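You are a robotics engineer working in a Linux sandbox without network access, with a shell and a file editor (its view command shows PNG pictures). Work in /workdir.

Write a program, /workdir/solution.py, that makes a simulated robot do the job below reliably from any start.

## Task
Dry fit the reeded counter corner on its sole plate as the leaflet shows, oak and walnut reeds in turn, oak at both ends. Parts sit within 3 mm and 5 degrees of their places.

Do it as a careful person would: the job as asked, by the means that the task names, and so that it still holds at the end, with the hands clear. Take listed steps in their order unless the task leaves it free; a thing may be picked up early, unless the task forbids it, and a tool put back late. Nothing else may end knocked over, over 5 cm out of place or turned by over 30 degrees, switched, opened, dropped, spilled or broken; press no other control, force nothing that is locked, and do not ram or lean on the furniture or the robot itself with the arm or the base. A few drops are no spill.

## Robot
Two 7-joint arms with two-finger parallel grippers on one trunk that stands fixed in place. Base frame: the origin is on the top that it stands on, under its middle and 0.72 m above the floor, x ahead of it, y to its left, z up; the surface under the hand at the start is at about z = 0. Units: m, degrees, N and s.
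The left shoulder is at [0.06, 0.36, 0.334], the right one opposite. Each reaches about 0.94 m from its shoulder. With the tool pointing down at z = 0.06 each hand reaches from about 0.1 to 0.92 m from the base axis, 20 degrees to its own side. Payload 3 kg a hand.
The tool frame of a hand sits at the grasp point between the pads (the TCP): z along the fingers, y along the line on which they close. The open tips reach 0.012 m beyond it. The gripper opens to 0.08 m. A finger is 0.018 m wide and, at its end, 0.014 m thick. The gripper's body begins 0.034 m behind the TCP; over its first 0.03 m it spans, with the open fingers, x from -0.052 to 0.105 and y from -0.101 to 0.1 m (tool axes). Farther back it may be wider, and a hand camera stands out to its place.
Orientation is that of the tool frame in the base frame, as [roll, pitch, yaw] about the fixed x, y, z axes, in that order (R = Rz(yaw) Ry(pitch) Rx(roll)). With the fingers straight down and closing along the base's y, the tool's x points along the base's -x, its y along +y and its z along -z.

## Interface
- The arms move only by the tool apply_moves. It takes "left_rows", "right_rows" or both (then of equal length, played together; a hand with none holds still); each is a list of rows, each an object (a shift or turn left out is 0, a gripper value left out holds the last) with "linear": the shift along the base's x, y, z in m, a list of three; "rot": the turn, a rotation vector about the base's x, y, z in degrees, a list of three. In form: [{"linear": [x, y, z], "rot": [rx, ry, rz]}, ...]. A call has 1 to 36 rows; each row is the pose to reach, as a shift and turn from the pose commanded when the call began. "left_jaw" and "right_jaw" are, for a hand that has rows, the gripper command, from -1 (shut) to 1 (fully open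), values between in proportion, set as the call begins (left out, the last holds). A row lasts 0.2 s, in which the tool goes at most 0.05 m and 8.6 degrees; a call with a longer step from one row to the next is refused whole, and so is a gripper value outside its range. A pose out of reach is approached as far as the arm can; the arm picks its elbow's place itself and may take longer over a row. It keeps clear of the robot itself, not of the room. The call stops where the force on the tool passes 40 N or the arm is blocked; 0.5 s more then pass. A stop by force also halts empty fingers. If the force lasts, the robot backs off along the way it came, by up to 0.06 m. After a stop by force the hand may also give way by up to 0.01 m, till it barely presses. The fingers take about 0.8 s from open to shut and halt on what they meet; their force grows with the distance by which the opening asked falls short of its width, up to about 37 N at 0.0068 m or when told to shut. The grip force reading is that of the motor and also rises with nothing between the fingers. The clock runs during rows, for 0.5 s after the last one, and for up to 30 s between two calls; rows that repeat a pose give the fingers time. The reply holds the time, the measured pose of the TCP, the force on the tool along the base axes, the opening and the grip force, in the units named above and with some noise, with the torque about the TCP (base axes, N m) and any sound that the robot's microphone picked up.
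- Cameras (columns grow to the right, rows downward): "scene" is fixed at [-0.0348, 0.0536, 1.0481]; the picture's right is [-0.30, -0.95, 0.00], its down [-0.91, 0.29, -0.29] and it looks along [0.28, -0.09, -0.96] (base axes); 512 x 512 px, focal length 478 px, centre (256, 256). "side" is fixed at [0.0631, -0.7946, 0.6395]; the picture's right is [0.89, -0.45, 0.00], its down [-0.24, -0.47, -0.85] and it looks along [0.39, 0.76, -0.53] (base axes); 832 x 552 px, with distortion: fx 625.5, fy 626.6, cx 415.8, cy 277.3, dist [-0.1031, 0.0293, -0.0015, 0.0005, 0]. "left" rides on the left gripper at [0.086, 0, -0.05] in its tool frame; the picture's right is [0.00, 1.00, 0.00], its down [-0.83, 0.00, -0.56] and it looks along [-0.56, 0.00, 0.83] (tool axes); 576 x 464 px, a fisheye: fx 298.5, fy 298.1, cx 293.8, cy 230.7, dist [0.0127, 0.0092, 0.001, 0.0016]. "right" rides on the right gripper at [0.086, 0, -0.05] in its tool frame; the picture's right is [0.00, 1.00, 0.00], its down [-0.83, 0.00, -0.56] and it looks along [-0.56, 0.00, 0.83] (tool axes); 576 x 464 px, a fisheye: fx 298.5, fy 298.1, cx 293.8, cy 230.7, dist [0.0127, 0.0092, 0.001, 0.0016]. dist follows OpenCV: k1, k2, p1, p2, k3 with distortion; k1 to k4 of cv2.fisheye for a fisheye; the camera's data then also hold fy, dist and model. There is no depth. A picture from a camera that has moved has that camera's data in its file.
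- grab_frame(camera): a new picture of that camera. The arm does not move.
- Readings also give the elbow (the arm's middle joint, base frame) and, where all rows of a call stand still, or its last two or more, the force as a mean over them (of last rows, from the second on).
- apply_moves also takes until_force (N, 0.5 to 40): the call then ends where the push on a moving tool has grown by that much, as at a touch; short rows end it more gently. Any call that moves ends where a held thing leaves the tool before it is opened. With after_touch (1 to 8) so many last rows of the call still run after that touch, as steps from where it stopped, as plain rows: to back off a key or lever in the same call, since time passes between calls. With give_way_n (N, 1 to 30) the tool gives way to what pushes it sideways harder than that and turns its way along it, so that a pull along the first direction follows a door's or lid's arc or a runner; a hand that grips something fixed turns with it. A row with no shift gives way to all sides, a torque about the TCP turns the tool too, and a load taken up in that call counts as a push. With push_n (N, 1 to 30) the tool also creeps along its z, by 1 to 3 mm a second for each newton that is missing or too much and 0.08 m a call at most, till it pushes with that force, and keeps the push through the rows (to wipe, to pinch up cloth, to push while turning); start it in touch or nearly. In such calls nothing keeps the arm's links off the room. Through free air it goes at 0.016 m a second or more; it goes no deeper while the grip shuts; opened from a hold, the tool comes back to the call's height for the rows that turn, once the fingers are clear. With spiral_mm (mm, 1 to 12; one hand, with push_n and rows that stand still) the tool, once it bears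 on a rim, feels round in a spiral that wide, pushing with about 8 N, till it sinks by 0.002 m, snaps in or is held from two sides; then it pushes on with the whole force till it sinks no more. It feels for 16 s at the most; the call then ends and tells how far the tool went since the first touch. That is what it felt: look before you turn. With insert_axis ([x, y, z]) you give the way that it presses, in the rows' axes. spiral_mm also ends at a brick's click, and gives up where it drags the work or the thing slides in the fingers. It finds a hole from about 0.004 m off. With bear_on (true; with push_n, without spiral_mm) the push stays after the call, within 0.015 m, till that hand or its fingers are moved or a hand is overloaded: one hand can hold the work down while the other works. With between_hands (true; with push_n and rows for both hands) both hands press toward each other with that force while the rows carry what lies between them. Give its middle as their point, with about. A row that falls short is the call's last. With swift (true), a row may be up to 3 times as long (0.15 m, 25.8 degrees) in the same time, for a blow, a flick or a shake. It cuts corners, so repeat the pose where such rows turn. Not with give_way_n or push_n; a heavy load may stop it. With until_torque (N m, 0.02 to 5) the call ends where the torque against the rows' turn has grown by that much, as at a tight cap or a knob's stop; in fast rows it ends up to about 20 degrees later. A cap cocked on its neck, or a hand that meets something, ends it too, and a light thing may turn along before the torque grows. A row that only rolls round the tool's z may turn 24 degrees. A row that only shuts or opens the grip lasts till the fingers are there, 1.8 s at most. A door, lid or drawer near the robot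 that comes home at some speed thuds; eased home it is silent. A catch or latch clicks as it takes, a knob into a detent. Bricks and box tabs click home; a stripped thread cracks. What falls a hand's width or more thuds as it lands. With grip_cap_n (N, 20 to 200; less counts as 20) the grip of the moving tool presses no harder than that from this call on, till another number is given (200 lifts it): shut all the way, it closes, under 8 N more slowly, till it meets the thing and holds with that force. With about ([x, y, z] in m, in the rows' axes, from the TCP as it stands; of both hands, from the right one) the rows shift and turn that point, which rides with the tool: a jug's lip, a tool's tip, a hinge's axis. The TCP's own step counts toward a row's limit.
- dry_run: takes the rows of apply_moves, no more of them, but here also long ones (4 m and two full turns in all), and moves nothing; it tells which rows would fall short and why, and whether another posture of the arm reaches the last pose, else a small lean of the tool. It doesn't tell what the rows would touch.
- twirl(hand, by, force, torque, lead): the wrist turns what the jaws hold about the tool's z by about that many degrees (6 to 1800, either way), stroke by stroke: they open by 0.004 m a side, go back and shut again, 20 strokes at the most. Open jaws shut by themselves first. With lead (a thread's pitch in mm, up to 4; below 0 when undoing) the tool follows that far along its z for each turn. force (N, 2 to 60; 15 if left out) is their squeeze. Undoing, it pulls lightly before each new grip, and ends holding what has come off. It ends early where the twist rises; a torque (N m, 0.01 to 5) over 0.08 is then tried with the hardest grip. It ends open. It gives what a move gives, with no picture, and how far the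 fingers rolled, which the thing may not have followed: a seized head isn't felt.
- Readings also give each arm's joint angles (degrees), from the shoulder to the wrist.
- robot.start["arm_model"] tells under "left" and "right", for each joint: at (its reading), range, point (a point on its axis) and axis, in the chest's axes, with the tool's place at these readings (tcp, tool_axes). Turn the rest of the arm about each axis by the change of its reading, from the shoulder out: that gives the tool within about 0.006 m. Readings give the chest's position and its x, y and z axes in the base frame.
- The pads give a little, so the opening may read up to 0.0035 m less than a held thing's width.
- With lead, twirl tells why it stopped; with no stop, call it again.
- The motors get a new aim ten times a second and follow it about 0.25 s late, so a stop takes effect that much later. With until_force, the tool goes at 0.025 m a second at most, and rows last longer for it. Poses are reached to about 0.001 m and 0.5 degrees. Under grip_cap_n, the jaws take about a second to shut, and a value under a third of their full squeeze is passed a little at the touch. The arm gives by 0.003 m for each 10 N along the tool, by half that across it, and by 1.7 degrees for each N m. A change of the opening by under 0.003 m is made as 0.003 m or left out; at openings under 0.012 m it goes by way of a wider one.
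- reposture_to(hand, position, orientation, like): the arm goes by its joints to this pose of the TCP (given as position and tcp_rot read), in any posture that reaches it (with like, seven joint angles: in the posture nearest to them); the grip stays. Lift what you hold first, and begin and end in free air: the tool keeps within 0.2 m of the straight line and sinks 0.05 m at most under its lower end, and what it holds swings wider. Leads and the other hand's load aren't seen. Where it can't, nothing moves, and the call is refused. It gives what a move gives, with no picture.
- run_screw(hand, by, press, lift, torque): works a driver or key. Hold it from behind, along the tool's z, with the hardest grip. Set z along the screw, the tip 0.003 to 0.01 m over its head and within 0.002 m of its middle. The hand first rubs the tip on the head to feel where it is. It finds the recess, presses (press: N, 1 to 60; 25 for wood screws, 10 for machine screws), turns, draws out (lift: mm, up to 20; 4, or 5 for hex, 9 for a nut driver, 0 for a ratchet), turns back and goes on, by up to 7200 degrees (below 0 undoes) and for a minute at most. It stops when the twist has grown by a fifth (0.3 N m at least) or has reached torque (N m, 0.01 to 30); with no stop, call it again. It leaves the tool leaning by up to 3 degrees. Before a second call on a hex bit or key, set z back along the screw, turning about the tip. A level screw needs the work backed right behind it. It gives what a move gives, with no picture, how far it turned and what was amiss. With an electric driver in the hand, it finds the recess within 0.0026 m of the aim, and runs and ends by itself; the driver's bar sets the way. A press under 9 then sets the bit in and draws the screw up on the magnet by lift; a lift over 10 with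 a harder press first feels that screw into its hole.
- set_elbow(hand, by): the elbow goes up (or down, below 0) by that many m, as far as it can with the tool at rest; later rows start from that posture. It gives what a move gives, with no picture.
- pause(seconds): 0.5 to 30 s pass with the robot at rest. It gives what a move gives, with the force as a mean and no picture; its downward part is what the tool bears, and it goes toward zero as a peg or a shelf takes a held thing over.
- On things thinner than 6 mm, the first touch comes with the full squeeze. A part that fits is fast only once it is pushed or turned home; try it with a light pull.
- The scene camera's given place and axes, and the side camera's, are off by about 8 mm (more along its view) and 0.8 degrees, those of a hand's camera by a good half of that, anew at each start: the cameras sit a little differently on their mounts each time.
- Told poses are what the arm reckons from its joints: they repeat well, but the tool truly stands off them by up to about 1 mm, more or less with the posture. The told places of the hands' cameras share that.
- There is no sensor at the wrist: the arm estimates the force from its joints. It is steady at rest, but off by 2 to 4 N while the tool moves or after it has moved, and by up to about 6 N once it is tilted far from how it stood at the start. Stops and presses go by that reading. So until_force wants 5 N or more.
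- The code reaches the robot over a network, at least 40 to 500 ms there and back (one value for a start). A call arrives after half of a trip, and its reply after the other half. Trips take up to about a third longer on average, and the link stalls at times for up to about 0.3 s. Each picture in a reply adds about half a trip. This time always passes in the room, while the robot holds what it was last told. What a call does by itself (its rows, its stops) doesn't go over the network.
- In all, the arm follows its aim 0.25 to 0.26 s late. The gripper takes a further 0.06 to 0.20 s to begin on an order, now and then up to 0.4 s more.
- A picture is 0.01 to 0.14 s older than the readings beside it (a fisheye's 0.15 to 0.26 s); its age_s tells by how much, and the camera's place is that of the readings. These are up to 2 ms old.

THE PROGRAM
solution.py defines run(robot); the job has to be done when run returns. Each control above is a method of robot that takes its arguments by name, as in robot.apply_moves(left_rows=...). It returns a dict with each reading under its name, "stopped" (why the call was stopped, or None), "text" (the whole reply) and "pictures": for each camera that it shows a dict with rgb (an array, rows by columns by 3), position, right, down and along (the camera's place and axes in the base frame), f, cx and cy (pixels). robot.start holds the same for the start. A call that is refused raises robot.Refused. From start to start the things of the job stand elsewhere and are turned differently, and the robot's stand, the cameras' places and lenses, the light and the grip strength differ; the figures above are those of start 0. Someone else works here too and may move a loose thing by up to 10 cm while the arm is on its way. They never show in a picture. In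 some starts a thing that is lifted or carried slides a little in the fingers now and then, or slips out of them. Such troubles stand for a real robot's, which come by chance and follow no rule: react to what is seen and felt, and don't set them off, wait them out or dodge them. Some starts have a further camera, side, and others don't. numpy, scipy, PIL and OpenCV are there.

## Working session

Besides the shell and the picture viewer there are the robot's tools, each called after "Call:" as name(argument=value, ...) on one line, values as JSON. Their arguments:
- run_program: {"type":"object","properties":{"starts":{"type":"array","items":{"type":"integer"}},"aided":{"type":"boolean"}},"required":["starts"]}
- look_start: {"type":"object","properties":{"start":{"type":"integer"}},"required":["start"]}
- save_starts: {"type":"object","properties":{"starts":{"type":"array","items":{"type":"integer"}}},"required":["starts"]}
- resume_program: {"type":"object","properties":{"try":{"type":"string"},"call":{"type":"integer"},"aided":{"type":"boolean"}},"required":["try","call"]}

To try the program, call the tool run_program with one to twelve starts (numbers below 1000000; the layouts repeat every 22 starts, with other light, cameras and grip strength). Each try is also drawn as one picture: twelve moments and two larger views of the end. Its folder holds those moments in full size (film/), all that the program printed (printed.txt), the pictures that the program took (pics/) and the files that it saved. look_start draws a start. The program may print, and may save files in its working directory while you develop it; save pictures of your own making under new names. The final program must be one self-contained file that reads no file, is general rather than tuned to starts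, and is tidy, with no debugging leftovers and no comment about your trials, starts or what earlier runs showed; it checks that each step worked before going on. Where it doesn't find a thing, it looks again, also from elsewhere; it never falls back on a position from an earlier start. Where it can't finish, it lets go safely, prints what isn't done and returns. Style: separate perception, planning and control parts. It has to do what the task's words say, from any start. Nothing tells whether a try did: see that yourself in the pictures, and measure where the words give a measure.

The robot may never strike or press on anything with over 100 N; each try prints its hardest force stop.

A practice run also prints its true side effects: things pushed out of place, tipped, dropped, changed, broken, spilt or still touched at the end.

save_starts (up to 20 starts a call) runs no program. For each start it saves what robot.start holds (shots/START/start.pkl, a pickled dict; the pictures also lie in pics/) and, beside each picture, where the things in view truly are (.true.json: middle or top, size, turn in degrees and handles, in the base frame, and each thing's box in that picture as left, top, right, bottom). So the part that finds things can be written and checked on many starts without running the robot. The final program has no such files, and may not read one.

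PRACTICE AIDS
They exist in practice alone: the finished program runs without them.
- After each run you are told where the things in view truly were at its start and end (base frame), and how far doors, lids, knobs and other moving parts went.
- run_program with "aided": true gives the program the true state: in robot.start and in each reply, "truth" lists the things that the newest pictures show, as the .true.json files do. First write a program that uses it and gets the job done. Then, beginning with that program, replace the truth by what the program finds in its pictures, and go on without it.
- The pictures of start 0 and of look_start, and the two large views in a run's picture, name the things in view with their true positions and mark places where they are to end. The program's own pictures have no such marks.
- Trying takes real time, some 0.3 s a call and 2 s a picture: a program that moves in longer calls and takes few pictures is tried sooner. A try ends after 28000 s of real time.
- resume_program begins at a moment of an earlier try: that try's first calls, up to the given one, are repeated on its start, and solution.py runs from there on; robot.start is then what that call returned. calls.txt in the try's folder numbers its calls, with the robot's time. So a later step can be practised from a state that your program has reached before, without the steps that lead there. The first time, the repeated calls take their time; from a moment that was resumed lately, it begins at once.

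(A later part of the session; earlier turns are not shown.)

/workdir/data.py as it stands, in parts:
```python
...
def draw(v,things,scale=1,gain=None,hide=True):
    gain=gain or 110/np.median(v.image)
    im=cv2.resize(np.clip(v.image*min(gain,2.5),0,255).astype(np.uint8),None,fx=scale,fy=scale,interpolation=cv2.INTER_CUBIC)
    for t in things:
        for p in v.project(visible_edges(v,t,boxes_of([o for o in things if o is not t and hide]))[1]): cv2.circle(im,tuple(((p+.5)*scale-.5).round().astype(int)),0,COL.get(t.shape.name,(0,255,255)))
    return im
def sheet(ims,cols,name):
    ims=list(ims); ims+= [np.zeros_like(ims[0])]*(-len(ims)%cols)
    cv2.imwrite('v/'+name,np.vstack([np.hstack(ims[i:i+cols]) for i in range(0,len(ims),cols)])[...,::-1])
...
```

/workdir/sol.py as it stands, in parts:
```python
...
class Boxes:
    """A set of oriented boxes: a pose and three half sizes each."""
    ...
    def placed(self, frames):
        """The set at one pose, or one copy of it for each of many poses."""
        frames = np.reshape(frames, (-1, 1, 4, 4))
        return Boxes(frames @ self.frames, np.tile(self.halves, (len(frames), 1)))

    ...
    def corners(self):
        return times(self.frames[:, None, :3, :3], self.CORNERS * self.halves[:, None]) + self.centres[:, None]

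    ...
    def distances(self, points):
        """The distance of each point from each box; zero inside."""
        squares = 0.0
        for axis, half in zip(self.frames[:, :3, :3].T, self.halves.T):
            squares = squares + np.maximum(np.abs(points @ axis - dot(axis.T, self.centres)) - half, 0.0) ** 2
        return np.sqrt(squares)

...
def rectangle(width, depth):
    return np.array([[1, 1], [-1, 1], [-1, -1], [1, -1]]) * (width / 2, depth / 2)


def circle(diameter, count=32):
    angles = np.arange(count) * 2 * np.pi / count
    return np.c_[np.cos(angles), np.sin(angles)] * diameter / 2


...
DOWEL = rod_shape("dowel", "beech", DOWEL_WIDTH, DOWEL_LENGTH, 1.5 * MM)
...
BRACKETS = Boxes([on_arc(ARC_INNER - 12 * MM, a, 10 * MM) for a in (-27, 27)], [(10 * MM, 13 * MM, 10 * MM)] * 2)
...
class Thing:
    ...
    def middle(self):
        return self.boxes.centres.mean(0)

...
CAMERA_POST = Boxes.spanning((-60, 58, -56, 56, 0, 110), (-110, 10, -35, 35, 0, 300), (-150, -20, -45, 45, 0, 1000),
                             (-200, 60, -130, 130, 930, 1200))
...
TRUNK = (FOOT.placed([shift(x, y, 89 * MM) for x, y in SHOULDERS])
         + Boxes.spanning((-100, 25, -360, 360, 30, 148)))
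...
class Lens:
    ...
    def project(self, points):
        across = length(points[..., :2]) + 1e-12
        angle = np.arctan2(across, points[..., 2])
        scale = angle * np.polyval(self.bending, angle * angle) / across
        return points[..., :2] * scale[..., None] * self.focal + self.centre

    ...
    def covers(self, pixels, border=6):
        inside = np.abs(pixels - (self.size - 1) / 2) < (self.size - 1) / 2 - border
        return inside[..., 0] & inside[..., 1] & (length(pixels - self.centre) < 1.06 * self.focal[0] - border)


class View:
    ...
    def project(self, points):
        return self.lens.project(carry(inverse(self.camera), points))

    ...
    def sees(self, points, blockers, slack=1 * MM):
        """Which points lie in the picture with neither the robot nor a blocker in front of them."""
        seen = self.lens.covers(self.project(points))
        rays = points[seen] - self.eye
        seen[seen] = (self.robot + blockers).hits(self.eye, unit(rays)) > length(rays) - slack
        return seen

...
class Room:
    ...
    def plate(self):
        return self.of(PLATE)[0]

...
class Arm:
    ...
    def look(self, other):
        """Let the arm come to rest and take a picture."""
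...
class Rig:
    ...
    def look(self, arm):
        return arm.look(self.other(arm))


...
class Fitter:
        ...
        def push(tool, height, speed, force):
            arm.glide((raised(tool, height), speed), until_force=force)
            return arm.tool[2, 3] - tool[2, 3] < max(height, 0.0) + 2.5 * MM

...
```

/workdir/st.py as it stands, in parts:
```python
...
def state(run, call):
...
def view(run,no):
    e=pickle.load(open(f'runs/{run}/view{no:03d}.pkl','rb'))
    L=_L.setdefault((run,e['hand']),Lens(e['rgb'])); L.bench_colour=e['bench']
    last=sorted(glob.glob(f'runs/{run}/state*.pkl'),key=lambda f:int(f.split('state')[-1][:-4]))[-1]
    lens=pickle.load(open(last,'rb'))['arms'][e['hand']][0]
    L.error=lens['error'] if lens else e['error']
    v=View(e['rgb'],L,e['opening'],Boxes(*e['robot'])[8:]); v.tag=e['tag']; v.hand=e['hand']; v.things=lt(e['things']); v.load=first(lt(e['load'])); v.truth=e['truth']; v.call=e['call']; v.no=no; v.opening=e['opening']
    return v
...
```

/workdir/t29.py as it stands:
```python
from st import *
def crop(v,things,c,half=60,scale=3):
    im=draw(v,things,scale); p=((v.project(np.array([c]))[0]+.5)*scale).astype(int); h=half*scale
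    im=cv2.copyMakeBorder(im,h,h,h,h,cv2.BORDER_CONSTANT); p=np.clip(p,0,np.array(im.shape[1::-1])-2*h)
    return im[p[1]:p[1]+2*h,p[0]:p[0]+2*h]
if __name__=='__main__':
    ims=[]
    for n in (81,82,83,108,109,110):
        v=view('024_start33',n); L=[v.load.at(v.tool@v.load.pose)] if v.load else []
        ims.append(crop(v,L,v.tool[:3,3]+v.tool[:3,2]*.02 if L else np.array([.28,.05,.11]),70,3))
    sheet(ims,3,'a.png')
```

```bash
cd /workdir && cat src/30_search.py
```

```text
# =============================================================================
# Perception: finding things
# =============================================================================

class Evidence:
    """For each cell of a block of space, how well the views agree that a material not yet accounted for fills it."""

    def __init__(self, depths, known, material, low, high, step):
        self.low, self.step, self.known = low, step, known
        self.maps = [(view, depth, *self._ballot(view, depth, material)) for view, depth in depths.items()]
        self.values = np.zeros(np.ceil((high - low) / step).astype(int) + 2, np.float32)
        self.strides = np.array(self.values.strides) // self.values.itemsize
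        coarse = np.zeros(self.values.shape, bool)
        coarse[::2, ::2, ::2] = True
        self._fill(coarse)
        self._fill(maximum_filter(self.values > 0.2, 3) & ~coarse)

    @staticmethod
    def _ballot(view, depth, material):
        """Each pixel's vote and its weight, which is low where another thing may be the cause of what it shows."""
        colours = view.image[::2, ::2]
        like = view.likeness(material, colours)
        tall = np.max([view.likeness(other, colours) for other in ("oak", "walnut", "plywood")], 0)
        return like, like * np.where(np.isfinite(depth), 0.4, 1.0) + (1 - like) * (1 - 0.7 * tall)

    def _fill(self, chosen):
        cells = np.argwhere(chosen)
        cells = cells[cells[:, 2] * self.step + self.low[2] > 0]
        for some in np.array_split(cells, 1 + len(cells) // 20000):
            points = some * self.step + self.low
            values = self._poll(points)
            likely = np.flatnonzero(values > 0.1)
            near = self.known[self.known.distances(points[likely[::16]]).min(0, initial=1.0) < 0.04]
            values[likely] *= near.distances(points[likely]).min(1, initial=1.0) > 3 * MM
            self.values[tuple(some.T)] = values

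    def _poll(self, points):
        votes, voters = np.zeros(len(points)), np.full(len(points), 0.4)
        for view, depth, likes, weights in self.maps:
            index = np.flatnonzero(voters - 4 * votes < 2.0)
            pixels = view.project(points[index])
            inside = view.lens.covers(pixels)
            index, (column, row) = index[inside], np.rint(pixels[inside] / 2).astype(int).T
            away = length(points[index] - view.eye)
            weight = weights[row, column] * np.minimum(1.0, (0.45 / away) ** 2) * (depth[row, column] > away - 4 * MM)
            votes[index] += weight * likes[row, column]
            voters[index] += weight
        return votes / voters

    def seeds(self, height, border, stride):
        """The cells at a height, and not within a border, where the material may well be."""
        level, rim = round((height - self.low[2]) / self.step), int(border / self.step) + 1
        cells = rim + stride * np.argwhere(self.values[rim:-rim:stride, rim:-rim:stride, level] > 0.3)
        return np.c_[cells, np.full(len(cells), level)]

    def about(self, cells, offsets):
        """The mean evidence at the offsets from each of the cells."""
        index = (cells @ self.strides)[:, None] + np.rint(offsets / self.step).astype(int) @ self.strides
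        return self.values.take(index, mode="clip").mean(1)


def plain_attitudes(shape):
    """The ways in which a thing may rest on the bench at the origin."""
    width, thickness, height = shape.size
    if shape not in BARS:
        limit = 180 if shape in ARCS else 40 if shape is LEAFLET else 90
        return [turn("z", a) for a in range(-limit, limit, 4)]
    headings, rolls = ((0,), (0,)) if shape.round else (range(0, 180, 15), (0, 90))
    return ([shift(z=height / 2 + RACK_FLOOR * (shape in REEDS)) @ turn("z", a) for a in headings]
            + [shift(z=(width if roll else thickness) / 2) @ turn("z", a) @ turn("x", 90) @ turn("z", roll)
               for roll in rolls for a in range(0, 180, 10)])


def awkward_attitudes(shape):
    """The ways in which a thing may lie on others or lean against them."""
    _, thickness, height = shape.size
    if shape in ARCS:
        return [shift(z=z * MM) @ turn("z", a) @ shift(STUD_RADIUS) @ turn("y", pitch) @ turn("x", roll)
                @ shift(-STUD_RADIUS)
                for z, tilts in ((12, ((6, 0), (-6, 0), (0, 15), (0, -15))), (26, ((0, 0), (12, 0), (-12, 0))),
                                 (55, ((24, 0), (-24, 0))), (110, ((0, 0),)))
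                for roll, pitch in tilts for a in range(0, 360, 6)]
    return [shift(z=z) @ turn("z", a) @ turn("x", 90 - slope) @ turn("z", roll)
            for z in np.arange(thickness / 2 + 7 * MM, 0.135, 7 * MM) for slope in (0, 15, 30, 45, 60, 75, 90)
            for roll in ((0,) if shape.round else (0, 90)) for a in range(0, 360 if 0 < slope < 90 else 180, 12)
            if z > 0.45 * height * np.sin(np.radians(slope))]


def guesses(depths, known, shape, attitudes, region):
    """Poses, the likeliest first, at which a shape covers its material and is not surrounded by it."""
    heights = np.array([carry(attitude, np.r_[shape.skin, shape.halo])[:, 2] for attitude in attitudes])
    border = length(shape.halo - shape.skin[0]).max()
    low, high = np.array(region[0::2]), np.array(region[1::2])
    evidence = Evidence(depths, known, shape.material, np.r_[low - border, heights.min()],
                        np.r_[high + border, heights.max()], 3 * MM if shape in BARS + ARCS else 8 * MM)
    outward = unit(shape.halo - shape.skin[length(shape.halo[:, None] - shape.skin).argmin(1)])
    seeds, frames, scores = {}, [], []
    for attitude in attitudes:
        skin, halo = carry(attitude, shape.skin), carry(attitude, shape.halo[outward @ attitude[2, :3] > -0.5])
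        level = round(skin[0, 2], 3)
        if level not in seeds:
            seeds[level] = evidence.seeds(level, border, 1 if shape in BARS else 2)
        cover = evidence.about(seeds[level], skin - skin[0])
        cells, cover = seeds[level][cover > 0.3], cover[cover > 0.3]
        score = cover - 0.6 * evidence.about(cells, halo - skin[0])
        for k in np.argsort(-score)[:max(10, 6000 // len(attitudes))]:
            frames.append(pose((cells[k] * evidence.step + evidence.low - skin[0]) * (1, 1, 0)) @ attitude)
            scores.append(score[k])
    return [frames[k] for k in np.argsort(scores)[::-1] if scores[k] > 0.15]


def mismatch(one, other):
    """How far two things of one shape are from filling the same room."""
    points, others = carry(one.pose, one.shape.skin), carry(other.pose, other.shape.skin)
    return length(points[:, None] - others).min(1).max()


def telling_views(views, thing, blockers, count=6):
    """The views that show a thing best: near and little hidden."""
    skin = carry(thing.pose, thing.shape.skin)
    worth = np.array([view.sees(skin, blockers).mean() ** 2 / length(thing.middle - view.eye) for view in views])
    return [views[k] for k in np.argsort(-worth)[:count] if worth[k] > 0.15 * worth.max()]


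def colour_match(views, material, points, blockers):
    """How much those of the points that the views show look like a material."""
    likes = [view.likeness(material, view.colours(points[view.sees(points, blockers)])) for view in views]
    return sum(like.sum() for like in likes) / max(1, sum(len(like) for like in likes))


def set_down(thing, others):
    """A thing that all but rests flat on the bench or on a rack's floor is made to do so."""
    axes = thing.pose[:3, :3].T
    if thing.shape.round and thing.lying:
        start, end = axes[2], unit(axes[2] * (1, 1, 0))
    else:
        start = axes[np.abs(axes[:, 2]).argmax()]
        end = UP * np.sign(start[2])
    flat = thing.at(tipped(thing.pose, thing.middle, start, end))
    foot = flat.boxes.lowest().min()
    below = thing.middle[None] * (1, 1, 0) + 2 * MM * UP
    bearers = [other.shape for other in others if other.boxes.distances(below).min() == 0]
    floor = RACK_FLOOR if bearers else 0.0
    if start @ end < np.cos(np.radians(3.5)) or abs(foot - floor) > 7 * MM or set(bearers) - {RACK}:
        return thing
    return flat.at(raised(flat.pose, floor - foot))


def examine(views, thing, others, doubt):
    """Fit a thing to several views: as it rests where that explains them, or else in any pose."""
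    blockers, thing = boxes_of(others), set_down(thing, others)
    views = telling_views(views, thing, blockers)
    fit = fit_pose(views, thing, blockers, resting(doubt, 12), doubt)
    if thing.shape in LOOSE and len(views) > 1 and 0.3 < fit.support < 0.93:
        free = fit_pose(views, thing.at(fit.pose), blockers, (6 * MM,) * 3 + (10,) * 3, doubt)
        free = fit_pose(views, thing.at(free.pose), blockers, (3 * MM,) * 3 + (5,) * 3, doubt / 2)
        if free.support > fit.support + 0.05 and thing.at(free.pose).boxes.lowest().min() > -4 * MM:
            fit = replace(free, pose=set_down(thing.at(free.pose), others).pose)
    colour = colour_match(views, thing.shape.material, carry(fit.pose, thing.shape.skin), blockers)
    return Fit(fit.pose, fit.support * ramp(colour, 0.15, 0.6), fit.count)


def least_support(shape):
    """The share of its edges that must be borne out for a thing to count as seen."""
    return 0.6 if shape in BARS else 0.25 if shape is LEAFLET else 0.45


def is_gone(views, thing, others):
    """Whether views that would show a thing well don't bear it out."""
    skin, blockers = carry(thing.pose, thing.shape.skin), boxes_of(others)
    views = [view for view in views if view.sees(skin, blockers).mean() > 0.7 and length(thing.middle - view.eye) < 0.55]
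    return len(views) > 1 and not examine(views, thing, others, 4 * MM).holds(0.45)


def belies(view, thing, others):
    """Whether a view misses edges that it should show of a thing."""
    fit = fit_pose([view], thing, boxes_of(others), resting(2 * MM, 3), 3 * MM)
    return fit.count > 15 and fit.support < 0.3


def is_there(views, thing, others):
    """Whether views bear a thing out just where it is supposed to be."""
    fit = examine(views, thing, others, 3 * MM)
    return fit.holds(least_support(thing.shape)) and mismatch(thing, thing.at(fit.pose)) < 2.5 * MM


def as_it_stands(views, part, others):
    """A part that is in its slot, or else the loose reed whose top shows that its foot has missed the sole plate's hole."""
    proud = part.at(raised(part.pose, REED_DEPTH))
    blockers = boxes_of(others) + part.boxes.grown(3 * MM)
    if part.shape in REEDS and fit_pose(views, proud, blockers, (1.5 * MM,) * 3 + (1,) * 3, 3 * MM).holds(0.75):
        return proud
    return part


def overlaps(thing, others):
    """Whether a thing takes room that one of the others has; holes aside."""
    solid = [other for other in others if not (thing.shape in BARS and lean_of(thing.pose) < 10
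                                               and other.shape in ARCS + (RACK,))
             and not (thing.shape in ARCS and other.slot)]
    return thing.boxes.gap(boxes_of(solid)) < -6 * MM


class Search:
    """Finds things in a set of views; what is known already is taken to hide and to explain what lies there."""

    def __init__(self, views, known):
        self.views, self.known = views, list(known)
        self.depths = {view: view.depths(view.robot + boxes_of(known)) for view in views}

    def _accept(self, thing):
        self.known.append(thing)
        for view, depth in self.depths.items():
            np.minimum(depth, view.depths(thing.boxes), out=depth)

    def _candidates(self, shape, attitudes, region, count):
        """Things of a shape that might be there, a few for each place and no two of them alike."""
        chosen, middles, apart = [], np.zeros((0, 3)), 7 * MM if shape in BARS + ARCS else 16 * MM
        for frame in guesses(self.depths, boxes_of(self.known), shape, attitudes, region):
            thing, middle = Thing(shape, frame), carry(frame, shape.skin.mean(0))
            near = np.flatnonzero(length(middles - middle) < max(shape.size[0], 20 * MM))
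            if len(near) < 3 and all(mismatch(thing, chosen[k]) > apart for k in near):
                chosen, middles = chosen + [thing], np.r_[middles, [middle]]
                yield thing
            if len(chosen) == count:
                return

    def _round(self, shape, attitudes, region, wanted, support):
        rated = []
        for thing in self._candidates(shape, attitudes, region, 3 * wanted + 30):
            sure = [other for rating, other in rated if rating > 0.8]
            if len(sure) == wanted:
                break
            if not overlaps(thing, self.known + sure):
                fit = examine(self.views, thing, self.known, 7 * MM if shape in BARS else 12 * MM)
                if fit.holds(support):
                    rated.append((fit.support, thing.at(fit.pose)))
        found = []
        for _, thing in sorted(rated, key=lambda pair: -pair[0]):
            if len(found) < wanted and not overlaps(thing, self.known):
                self._accept(thing)
                found.append(thing)
        return found

    def find(self, shape, wanted, region, awkward=False):
        """Up to so many things of a shape within (x0, x1, y0, y1)."""
        attitudes = awkward_attitudes(shape) if awkward else plain_attitudes(shape)
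        found = []
        while len(found) < wanted:
            more = self._round(shape, attitudes, region, wanted - len(found), least_support(shape))
            if not more:
                break
            found += more
        return found

    def rough_plate(self, region):
        """The sole plate, before the cameras are calibrated: the bored arc that has no dowel holes."""
        unbored = np.array([on_arc(DOWEL_RADIUS, a, PLATE_HEIGHT)[:3, 3] for a in DOWEL_ANGLES])
        best, best_rating = None, 0.35
        for thing in self._candidates(PLATE, plain_attitudes(PLATE), region, 9):
            views = telling_views(self.views, thing, Boxes(), 3)
            fits = [fit_pose([view], thing, Boxes(), (0.02, 0.02, 0.006, 1, 1, 5), 12 * MM) for view in views]
            rating = sum(fit.support * colour_match([view], "plywood", carry(fit.pose, unbored), Boxes())
                         for view, fit in zip(views, fits)) / 3
            if rating > best_rating:
                best, best_rating = thing.at(fit_pose(views, thing, Boxes(), resting(0.02, 5), 12 * MM).pose), rating
        return best


# =============================================================================
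# Perception: parts in the hand and in their slots
# =============================================================================

def fit_load(view, load):
    """Where a load sits in the tool's frame. Between the pads it can slide, and pivot about the closing line.

    The held cap shows neither holes nor ends, so it is taken to have kept its place along its arc.
    """
    sideways = (0,) if load.shape is CAP else (0, 5, -5)
    freedom = (0.2 * MM if load.shape is CAP else 3 * MM, 0.5 * MM, 3 * MM, 0.7, 5, 0.7)
    frame = view.tool @ turn("y", np.degrees(np.arctan2(-view.tool[2, 0], -view.tool[2, 2])))

    def from_guess(pivot, across, down):
        moved = frame @ shift(across * MM, 0, down * MM) @ turn("y", pivot) @ inverse(frame)
        return fit_pose([view], load.at(moved @ view.tool @ load.pose), Boxes(), freedom, 4 * MM, frame)

    best = from_guess(0, 0, 0)
    if not best.holds(0.8):
        guesses = itertools.product((0, 5, -5, 10, -10, 16, -16, 24, -24), sideways, (0, 6, 12))
        best = max([best] + [from_guess(*guess) for guess in guesses], key=lambda fit: fit.support * (fit.count > 8))
    return Fit(inverse(view.tool) @ best.pose, best.support, best.count)


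def guide_offset(view, guide, blockers):
    """The small motion from where a fixed arc is taken to be to where a view shows it, or None."""
    fit = fit_pose([view], guide, blockers, (2 * MM, 2 * MM, 1.5 * MM, 0.15, 0.15, 0.7), 3 * MM)
    return fit.pose @ inverse(guide.pose) if fit.holds(0.6) and fit.count > 60 else None


def is_seated(view, part, blockers):
    """Whether a view shows a part down in its slot rather than perched on it."""
    freedom = (1 * MM, 1 * MM, 3 * MM, 1.5, 1.5, 1.5)
    home, proud = (fit_pose([view], part.at(raised(part.pose, height)), blockers, freedom, 3 * MM)
                   for height in (0.0, part.slot.entry))
    return home.holds(max(0.4, proud.support - 0.1)) and mismatch(part, part.at(home.pose)) < 3.5 * MM
```

```bash
cd /workdir && cat > plan.py <<'E'
from st import *
def plot(room,extra=(),centre=None,half=0.25,px=620):
    x0,y0=(0.33,room.plate.middle[1]) if centre is None else centre[:2]
    k=px/2/half; im=np.full((px,px,3),255,np.uint8)
    f=lambda p:np.stack([px/2-(p[...,1]-y0)*k,px/2-(p[...,0]-x0)*k],-1)
    def boxes(b,col,fill):
        for c in sorted(b.corners(),key=lambda c:c[:,2].max()):
            if c[:,2].min()>0.5: continue
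            h=cv2.convexHull((f(c)*8).astype(np.int32))
            if fill: cv2.fillPoly(im,[h],col,cv2.LINE_AA,3)
            else: cv2.polylines(im,[h],True,col,1,cv2.LINE_AA,3)
    boxes(TRUNK+CAMERA_POST,(210,210,210),True); boxes(BRACKETS.placed(room.plate.pose),(90,90,90),True)
    C={'stud':(0,170,0),'dowel':(255,0,255),'oak reed':(220,170,0),'walnut reed':(120,40,0),'top rib':(230,220,150),'cap':(200,130,60)}
    for t in sorted(room.things,key=lambda t:t.middle[2]): boxes(t.boxes,C.get(t.shape.name,(170,190,220)),True)
    for b,col in extra: boxes(b,col,False)
    cv2.rectangle(im,(0,0),(px-1,px-1),(0,0,0))
    return im
if __name__=='__main__':
    ims=[]
    for run,call,c in (('024_start40',84,(.25,-.28)),('024_start41',232,(.52,-.5)),('024_start43',68,(.33,.08)),('024_start36',68,(.45,-.25))):
        import os
        calls=sorted(int(f.split('state')[-1][:-4]) for f in glob.glob(f'runs/{run}/state*.pkl')); call=min(calls,key=lambda n:abs(n-call))
        ims.append(plot(state(run,call).room,centre=c,half=.22,px=520))
    sheet(ims,2,'a.png')
E
python3 plan.py; grep '^\[' runs/024_start36/log.txt | grep -v "guide\|  load" | sed -n 3,40p | cut -c1-170
```

```text
[70 884s]    _spot stud v18 [ 0.99  0.   -0.    0.   -0.    0.08] sup 0.84 n 94
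[73 893s]    _spot stud v19 [-0.02  0.22  0.   -0.   -0.    0.11] sup 0.87 n 227
[75 898s]    move left F [ 1.3  0.  -1.3] w 38.0 z 82.4 stop: None 
[84 935s]    move left F [-0.5  0.1 -2.2] w 17.6 z 99.7 stop: None 
[85 938s]    move left F [-0.7  4.8  3.5] w 17.6 z 90.0 stop: None 
[89 949s]   seat v21 True
[89 950s] PLAN 1s left stud [ 486.46 -102.5    51.  ] -> slot1 cost 0.0/0.0/0.0 lean 0 open 38
[92 961s]    _spot stud v22 [ 0.33  0.65 -0.   -0.   -0.    0.35] sup 0.94 n 93
[95 969s]    _spot stud v23 [ 0.25  0.17  0.   -0.    0.    0.09] sup 0.92 n 226
[97 974s]    move left F [-0.1  1.3 -2. ] w 37.8 z 81.2 stop: None 
[106 1012s]    move left F [-0.3  1.6 -1.4] w 17.4 z 97.9 stop: None 
[107 1015s]    move left F [-0.5  2.6  1.1] w 17.4 z 89.2 stop: None 
[111 1024s]   seat v25 True
[111 1026s] PLAN 2s right stud [ 519.87 -358.19   51.  ] -> slot2 cost 0.0/0.0/0.9 lean 0 open 38
[116 1040s]    _spot stud v26 [-0.23  1.08 -0.    0.    0.    0.02] sup 0.94 n 95
[119 1048s]    _spot stud v27 [ 0.05 -0.09  0.   -0.    0.   -0.09] sup 0.93 n 229
[121 1053s]    move right F [4.9 0.3 0.8] w 37.8 z 79.5 stop: None 
[130 1086s]    move right F [ 1.7 -0.8  1.8] w 17.6 z 96.2 stop: None 
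[131 1089s]    move right F [ 3.7 -1.7  8.8] w 17.6 z 87.9 stop: None 
[135 1100s]   seat v29 True
[135 1115s] PLAN 14s right stud [ 532.06 -222.06    9.  ] -> drag cost 0.0/0.0/0.0 lean 0 open 40
[138 1133s]    _spot stud v30 [-0.34  0.04 -0.   -0.   -0.   -0.01] sup 0.97 n 150
[141 1140s]    _spot stud v31 [ 0.49 -0.01  0.    0.    0.   -0.08] sup 0.95 n 292
[143 1144s]    move right F [0.7 0.5 1.1] w 39.7 z 30.1 stop: stopped in row 7 (right hand): the force on the tool changed by as much as was asked; the commanded pose now
[144 1149s]    move right F [5.6 0.4 0.3] w 39.7 z 28.3 stop: None 
[147 1159s]    _spot stud v32 [ 1.92 -5.28 -0.    0.   -0.    1.34] sup 0.00 n 153
[147 1159s] MISHAP the stud is not where it was [ 0.46 -0.22  0.01]
[159 1206s] RECOUNT 7s lacking {}
[159 1236s] PLAN 29s right stud [ 506.14 -218.74    9.  ] -> drag cost 0.0/0.0/0.0 lean 0 open 40
[162 1266s]    _spot stud v37 [ 0.19  0.2  -0.   -0.   -0.    0.05] sup 0.98 n 151
[165 1275s]    _spot stud v38 [ 0.15 -0.04  0.    0.    0.   -0.04] sup 0.92 n 294
[167 1280s]    move right F [ 4.2 -0.3  0.9] w 39.7 z 30.3 stop: stopped in row 6 (right hand): the force on the tool changed by as much as was asked; the commanded pose 
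[168 1284s]    move right F [3.2 1.8 3.2] w 39.7 z 30.3 stop: None 
[171 1291s]    _spot stud v39 [ 2.28 -1.95  0.   -0.    0.   -0.45] sup 0.07 n 154
[171 1291s] MISHAP the stud is not where it was [ 0.48 -0.22  0.01]
[183 1334s] RECOUNT 5s lacking {}
[183 1353s] PLAN 19s right stud [ 497.31 -220.5     9.  ] -> drag cost 0.0/0.0/0.0 lean 0 open 40
[186 1375s]    _spot stud v44 [ 0.    0.27 -0.   -0.   -0.    0.19] sup 0.98 n 151
```

View /workdir/v/a.png

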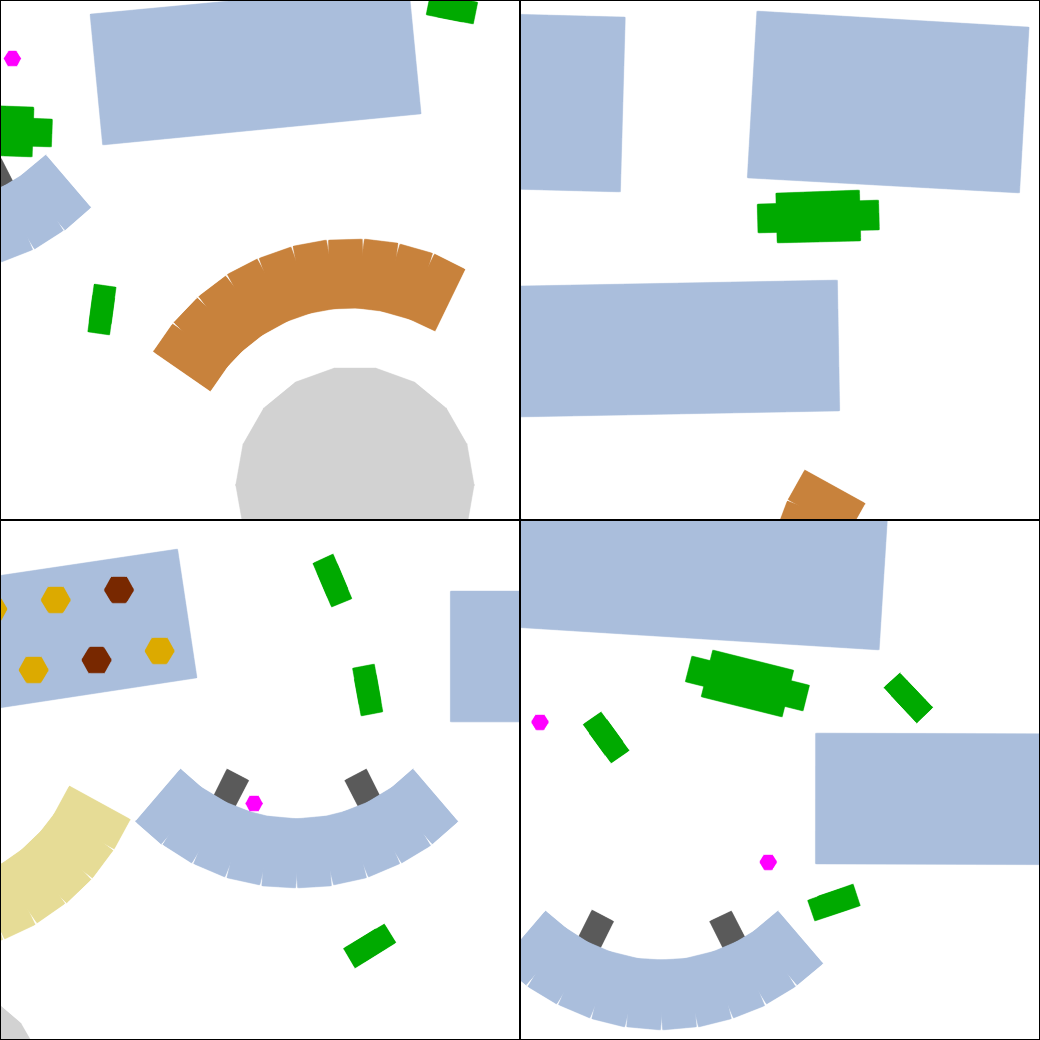

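```bash
cd /workdir && cat > t30.py <<'E'
from t29 import *
ims=[]
R='024_start43'
vs=[view(R,n) for n in range(12,18)]
room=state(R,68).room
c=np.array([.315,.10,.01])
def wire(v,b,im,scale,off=(0,0)):
    for cs in b.corners():
        for i in range(8):
            for j in range(i):
                if bin(i^j).count('1')==1:
                    p=((v.project(np.linspace(cs[i],cs[j],8))+.5)*scale-.5)
                    for q in p: cv2.circle(im,tuple(q.round().astype(int)),0,(255,0,0))
for v in vs:
    S=5; im=draw(v,[],S); wire(v,BRACKETS.placed(room.plate.pose),im,S); p=((v.project(c[None])[0]+.5)*S).astype(int); h=200
    ims.append(cv2.copyMakeBorder(im,h,h,h,h,cv2.BORDER_CONSTANT)[p[1]:p[1]+2*h,p[0]:p[0]+2*h])
v=view('024_start34',83); d=[t for t in v.things if t.shape is DOWEL and not t.slot][0]
print(v.project(d.middle[None]), v.lens.covers(v.project(d.middle[None])), v.robot.distances(d.middle[None]).round(3).min(), v.sees(d.middle[None],Boxes()))
ims.append(cv2.resize(draw(v,[],1),(400,400)))
sheet(ims,4,'a.png')
E
python3 t30.py
```

```text
[[291.575 329.484]] [ True] 0.065 [False]
```

View /workdir/v/a.png

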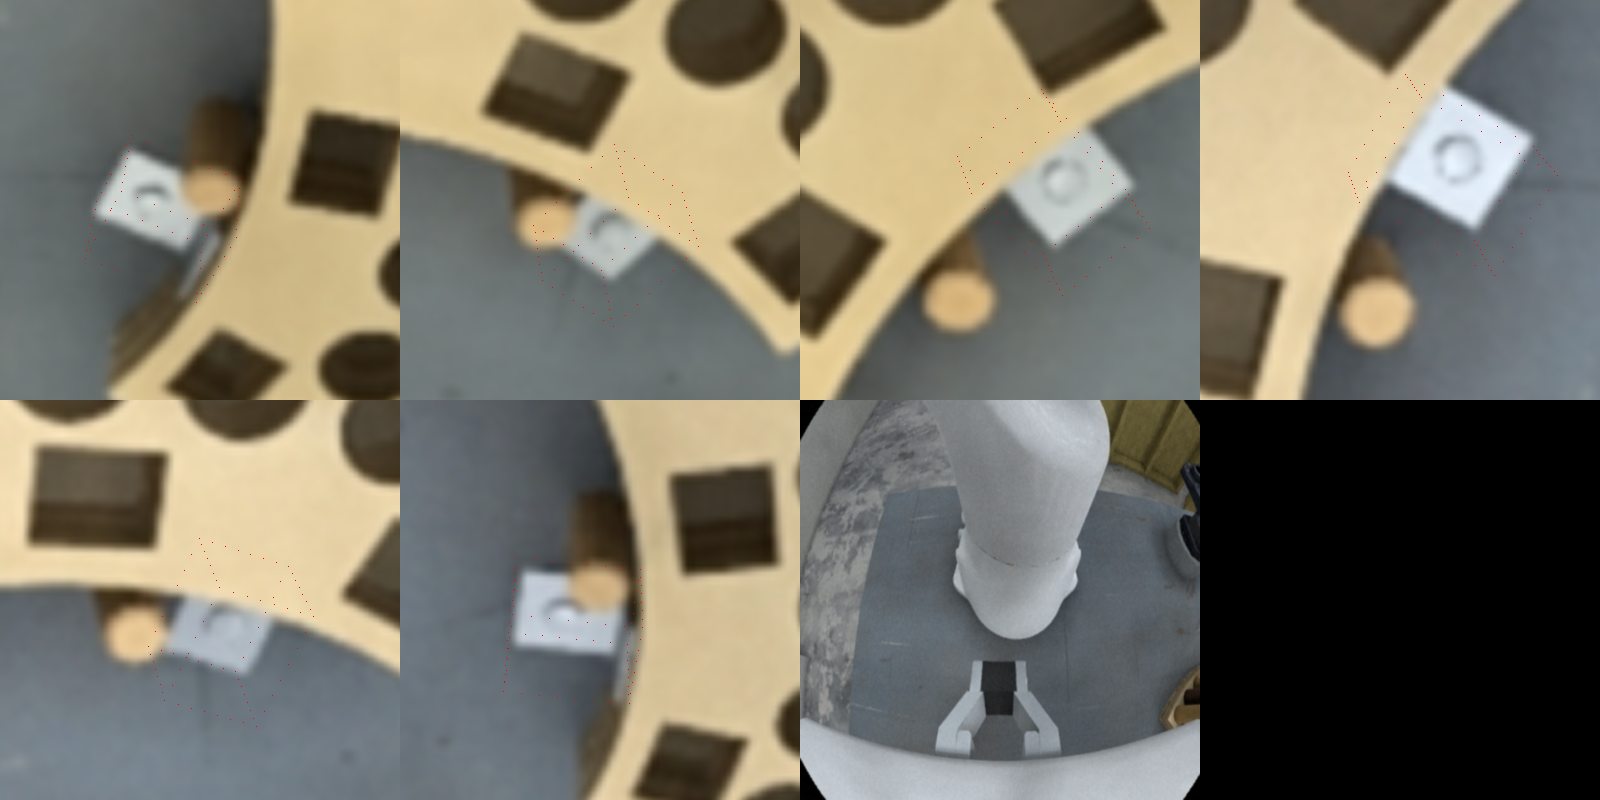

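```bash
cd /workdir
sed -n 108,204p src/00_geometry.py; sed -n 202,232p src/10_models.py; cat t27.py
```

```text
def length(vectors):
    return np.sqrt(dot(vectors, vectors))


def unit(vectors):
    return vectors / (length(vectors)[..., None] + 1e-12)


def times(matrices, vectors):
    return (matrices @ np.asarray(vectors)[..., None])[..., 0]


def ramp(values, low, high):
    return np.clip((values - low) / (high - low), 0.0, 1.0)


def first(options):
    """The first option that is neither None nor empty."""
    return next(filter(None, options), None)


class Boxes:
    """A set of oriented boxes: a pose and three half sizes each."""

    CORNERS = np.array(list(itertools.product((-1.0, 1.0), repeat=3)))

    def __init__(self, frames=(), halves=()):
        self.frames = np.asarray(frames, float).reshape(-1, 4, 4)
        self.halves = np.asarray(halves, float).reshape(-1, 3)

    @classmethod
    def spanning(cls, *spans):
        """Boxes from (x0, x1, y0, y1, z0, z1) in millimetres."""
        spans = np.array(spans, float).reshape(-1, 3, 2) * MM
        return cls([pose(s.mean(1)) for s in spans], np.abs(spans[..., 1] - spans[..., 0]) / 2)

    @classmethod
    def around(cls, centres, radii):
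        return cls([pose(c) for c in centres], np.repeat(radii, 3))

    @classmethod
    def joined(cls, sets):
        sets = [cls()] + list(sets)
        return cls(np.concatenate([s.frames for s in sets]), np.concatenate([s.halves for s in sets]))

    def __len__(self):
        return len(self.halves)

    def __add__(self, other):
        return Boxes.joined([self, other])

    def __getitem__(self, index):
        return Boxes(self.frames[index], self.halves[index])

    @property
    def centres(self):
        return self.frames[:, :3, 3]

    def placed(self, frames):
        """The set at one pose, or one copy of it for each of many poses."""
        frames = np.reshape(frames, (-1, 1, 4, 4))
        return Boxes(frames @ self.frames, np.tile(self.halves, (len(frames), 1)))

    def grown(self, margin):
        return Boxes(self.frames, self.halves + margin)

    def corners(self):
        return times(self.frames[:, None, :3, :3], self.CORNERS * self.halves[:, None]) + self.centres[:, None]

    def lowest(self):
        return self.centres[:, 2] - dot(np.abs(self.frames[:, 2, :3]), self.halves)

    def distances(self, points):
        """The distance of each point from each box; zero inside."""
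        squares = 0.0
        for axis, half in zip(self.frames[:, :3, :3].T, self.halves.T):
            squares = squares + np.maximum(np.abs(points @ axis - dot(axis.T, self.centres)) - half, 0.0) ** 2
        return np.sqrt(squares)

    def _parting_axes(self, other, pairs):
        """For pairs of boxes: the axes that might part them, and their offset and joint extent along each."""
        i, j = np.nonzero(pairs)
        a = np.swapaxes(self.frames[i, :3, :3], 1, 2)
        b = np.swapaxes(other.frames[j, :3, :3], 1, 2)
        axes = np.concatenate([a, b, cross(a[:, :, None], b[:, None]).reshape(-1, 9, 3)], 1)
        axes = np.where(length(axes)[..., None] > 1e-3, unit(axes), UP)
        extent = (times(np.abs(axes @ np.swapaxes(a, 1, 2)), self.halves[i])
                  + times(np.abs(axes @ np.swapaxes(b, 1, 2)), other.halves[j]))
        return axes, times(axes, other.centres[j] - self.centres[i]), extent

    def gap(self, other, within=0.03):
        """The least gap between two sets, below zero where they overlap, cut off at `within`."""
        _, offset, extent = self._parting_axes(
            other, other.distances(self.centres) - length(self.halves)[:, None] < within)
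        return (np.abs(offset) - extent).max(1).min(initial=within)

@dataclass(eq=False)
class Slot:
    """A part's place, in the sole plate's frame.

    The part begins to go in at `entry` above its place and may be let go at `drop` above it.
    `guide` is the arc whose holes show the way.
    """
    shape: Shape
    place: np.ndarray
    entry: float
    drop: float
    guide: Shape


def leaflet_steps():
    rib_foot = PLATE_HEIGHT + STUD_LENGTH - 2 * TENON_LENGTH
    rib_top, reed_foot = rib_foot + RIB_HEIGHT, PLATE_HEIGHT - REED_DEPTH
    studs = [Slot(STUD, on_arc(STUD_RADIUS, a, (PLATE_HEIGHT + rib_foot) / 2), TENON_LENGTH, 7 * MM, PLATE)
             for a in sorted(STUD_ANGLES, key=abs, reverse=True)]
    oak, walnut = ([Slot(shape, on_arc(REED_RADIUS, a, reed_foot + REED_LENGTH / 2), rib_top - reed_foot, 50 * MM, RIB)
                    for a in REED_ANGLES[k::2]] for k, shape in enumerate(REEDS))
    dowels = [Slot(DOWEL, on_arc(DOWEL_RADIUS, a, rib_top - DOWEL_DEPTH + DOWEL_LENGTH / 2), DOWEL_DEPTH, 8 * MM, RIB)
              for a in DOWEL_ANGLES]
    return (studs + [Slot(RIB, shift(z=rib_foot), TENON_LENGTH, 5 * MM, PLATE)] + oak + walnut + dowels
            + [Slot(CAP, shift(z=rib_top), DOWEL_LENGTH - DOWEL_DEPTH, 5 * MM, RIB)])


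SLOTS = leaflet_steps()


@dataclass(eq=False)
# drop coverage of the planner: python3 t27.py KIND N SEED
from t13 import *
kind,N,seed=sys.argv[1],int(sys.argv[2]),int(sys.argv[3]); rng=np.random.default_rng(seed)
shape={'dowel':DOWEL,'reed':WALNUT_REED,'oak':OAK_REED,'stud':STUD}[kind]
only=[int(a) for a in sys.argv[4:]]
def scene():
    run=RUNS[rng.integers(len(RUNS))]; room,rig,P=setup(run)
    slots=[k for k,s in enumerate(SLOTS) if s.shape is shape]; upto=slots[rng.integers(len(slots))]
    for s in SLOTS[:upto]:
        t=min((t for t in room.loose() if t.shape is s.shape),key=lambda t:length(t.middle-room.plate.middle)); room.things.remove(t); room.things.append(room.seated(s))
    for t in room.loose():   # things near the plate would have been parked
        if t.shape is not shape and t.shape not in REEDS and P._will_be_shut_in(t): room.things.remove(t)
    mine=[t for t in room.loose() if t.shape is shape]; src=mine[rng.integers(len(mine))]
    for t in mine:
        if t is src or shape not in REEDS: room.things.remove(t)
    dst=room.seated(SLOTS[upto]).middle
    while True:
        p=src.middle+rng.uniform()*(dst-src.middle)+rng.normal(0,0.05,3); p[2]=shape.size[1]/2
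        t=Thing(shape,pose(p)@turn('z',rng.uniform(0,360))@turn('x',90))
        if t.boxes.gap(room.obstacles())>0.001 and p[0]>0.08: break
    room.things.append(t); return run,room,P,t
bad=0
for n in range(N):
    run,room,P,t=scene()
    if only and n not in only: continue
    hist=[]; t0=time.time(); d0=t.boxes.gap(room.plate.boxes,0.3); rel=inverse(room.plate.pose)@t.pose
    for t2 in room.loose():
        if t2.shape is shape and t2 is not t: t2.slot=Slot(shape,EYE,0,0,RIB)
    for det in range(6):
        m=P.next_move('left',det)
        if not m: hist.append('STUCK'); bad+=1; break
        room.things.remove(m.thing); goal=m.placing.goal if m.placing else m.thing.at(m.slide@m.thing.pose); room.things.append(goal)
        hist.append('%s%s%.0f'%('' if m.thing.shape is shape else m.thing.shape.name[:3]+':','slot' if goal.slot else ('lay' if goal.lying else 'park') if m.placing else 'drag',m.grip.cost+m.reach.cost))
        if goal.slot and goal.shape is shape: break
    else: hist.append('LOOP'); bad+=1
    if hist[-1]=='STUCK':
        t=[x for x in room.loose() if x.shape is shape][0]
        near=min(room.others(t,room.plate,*[x for x in room.things if x.slot]),key=lambda o:t.boxes.gap(o.boxes,0.2))
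        hist+=[t.middle[:2].round(2).tolist(),near.shape.name,round(t.boxes.gap(near.boxes,.2)*1e3),'grips',len(list(clear_grips(room,t,15)))]
    if len(hist)>1:
        r=length(rel[:2,3]); print(n,run[4:],'gap %.0f r %.0f at %.0f axis %.0f'%(d0*1e3,r*1e3,np.degrees(np.arctan2(rel[1,3],rel[0,3])),np.degrees(np.arccos(abs(rel[:2,2]@rel[:2,3])/r))),hist,'%.0fs'%(time.time()-t0),flush=True)
print(kind,'bad',bad,'of',N)
```

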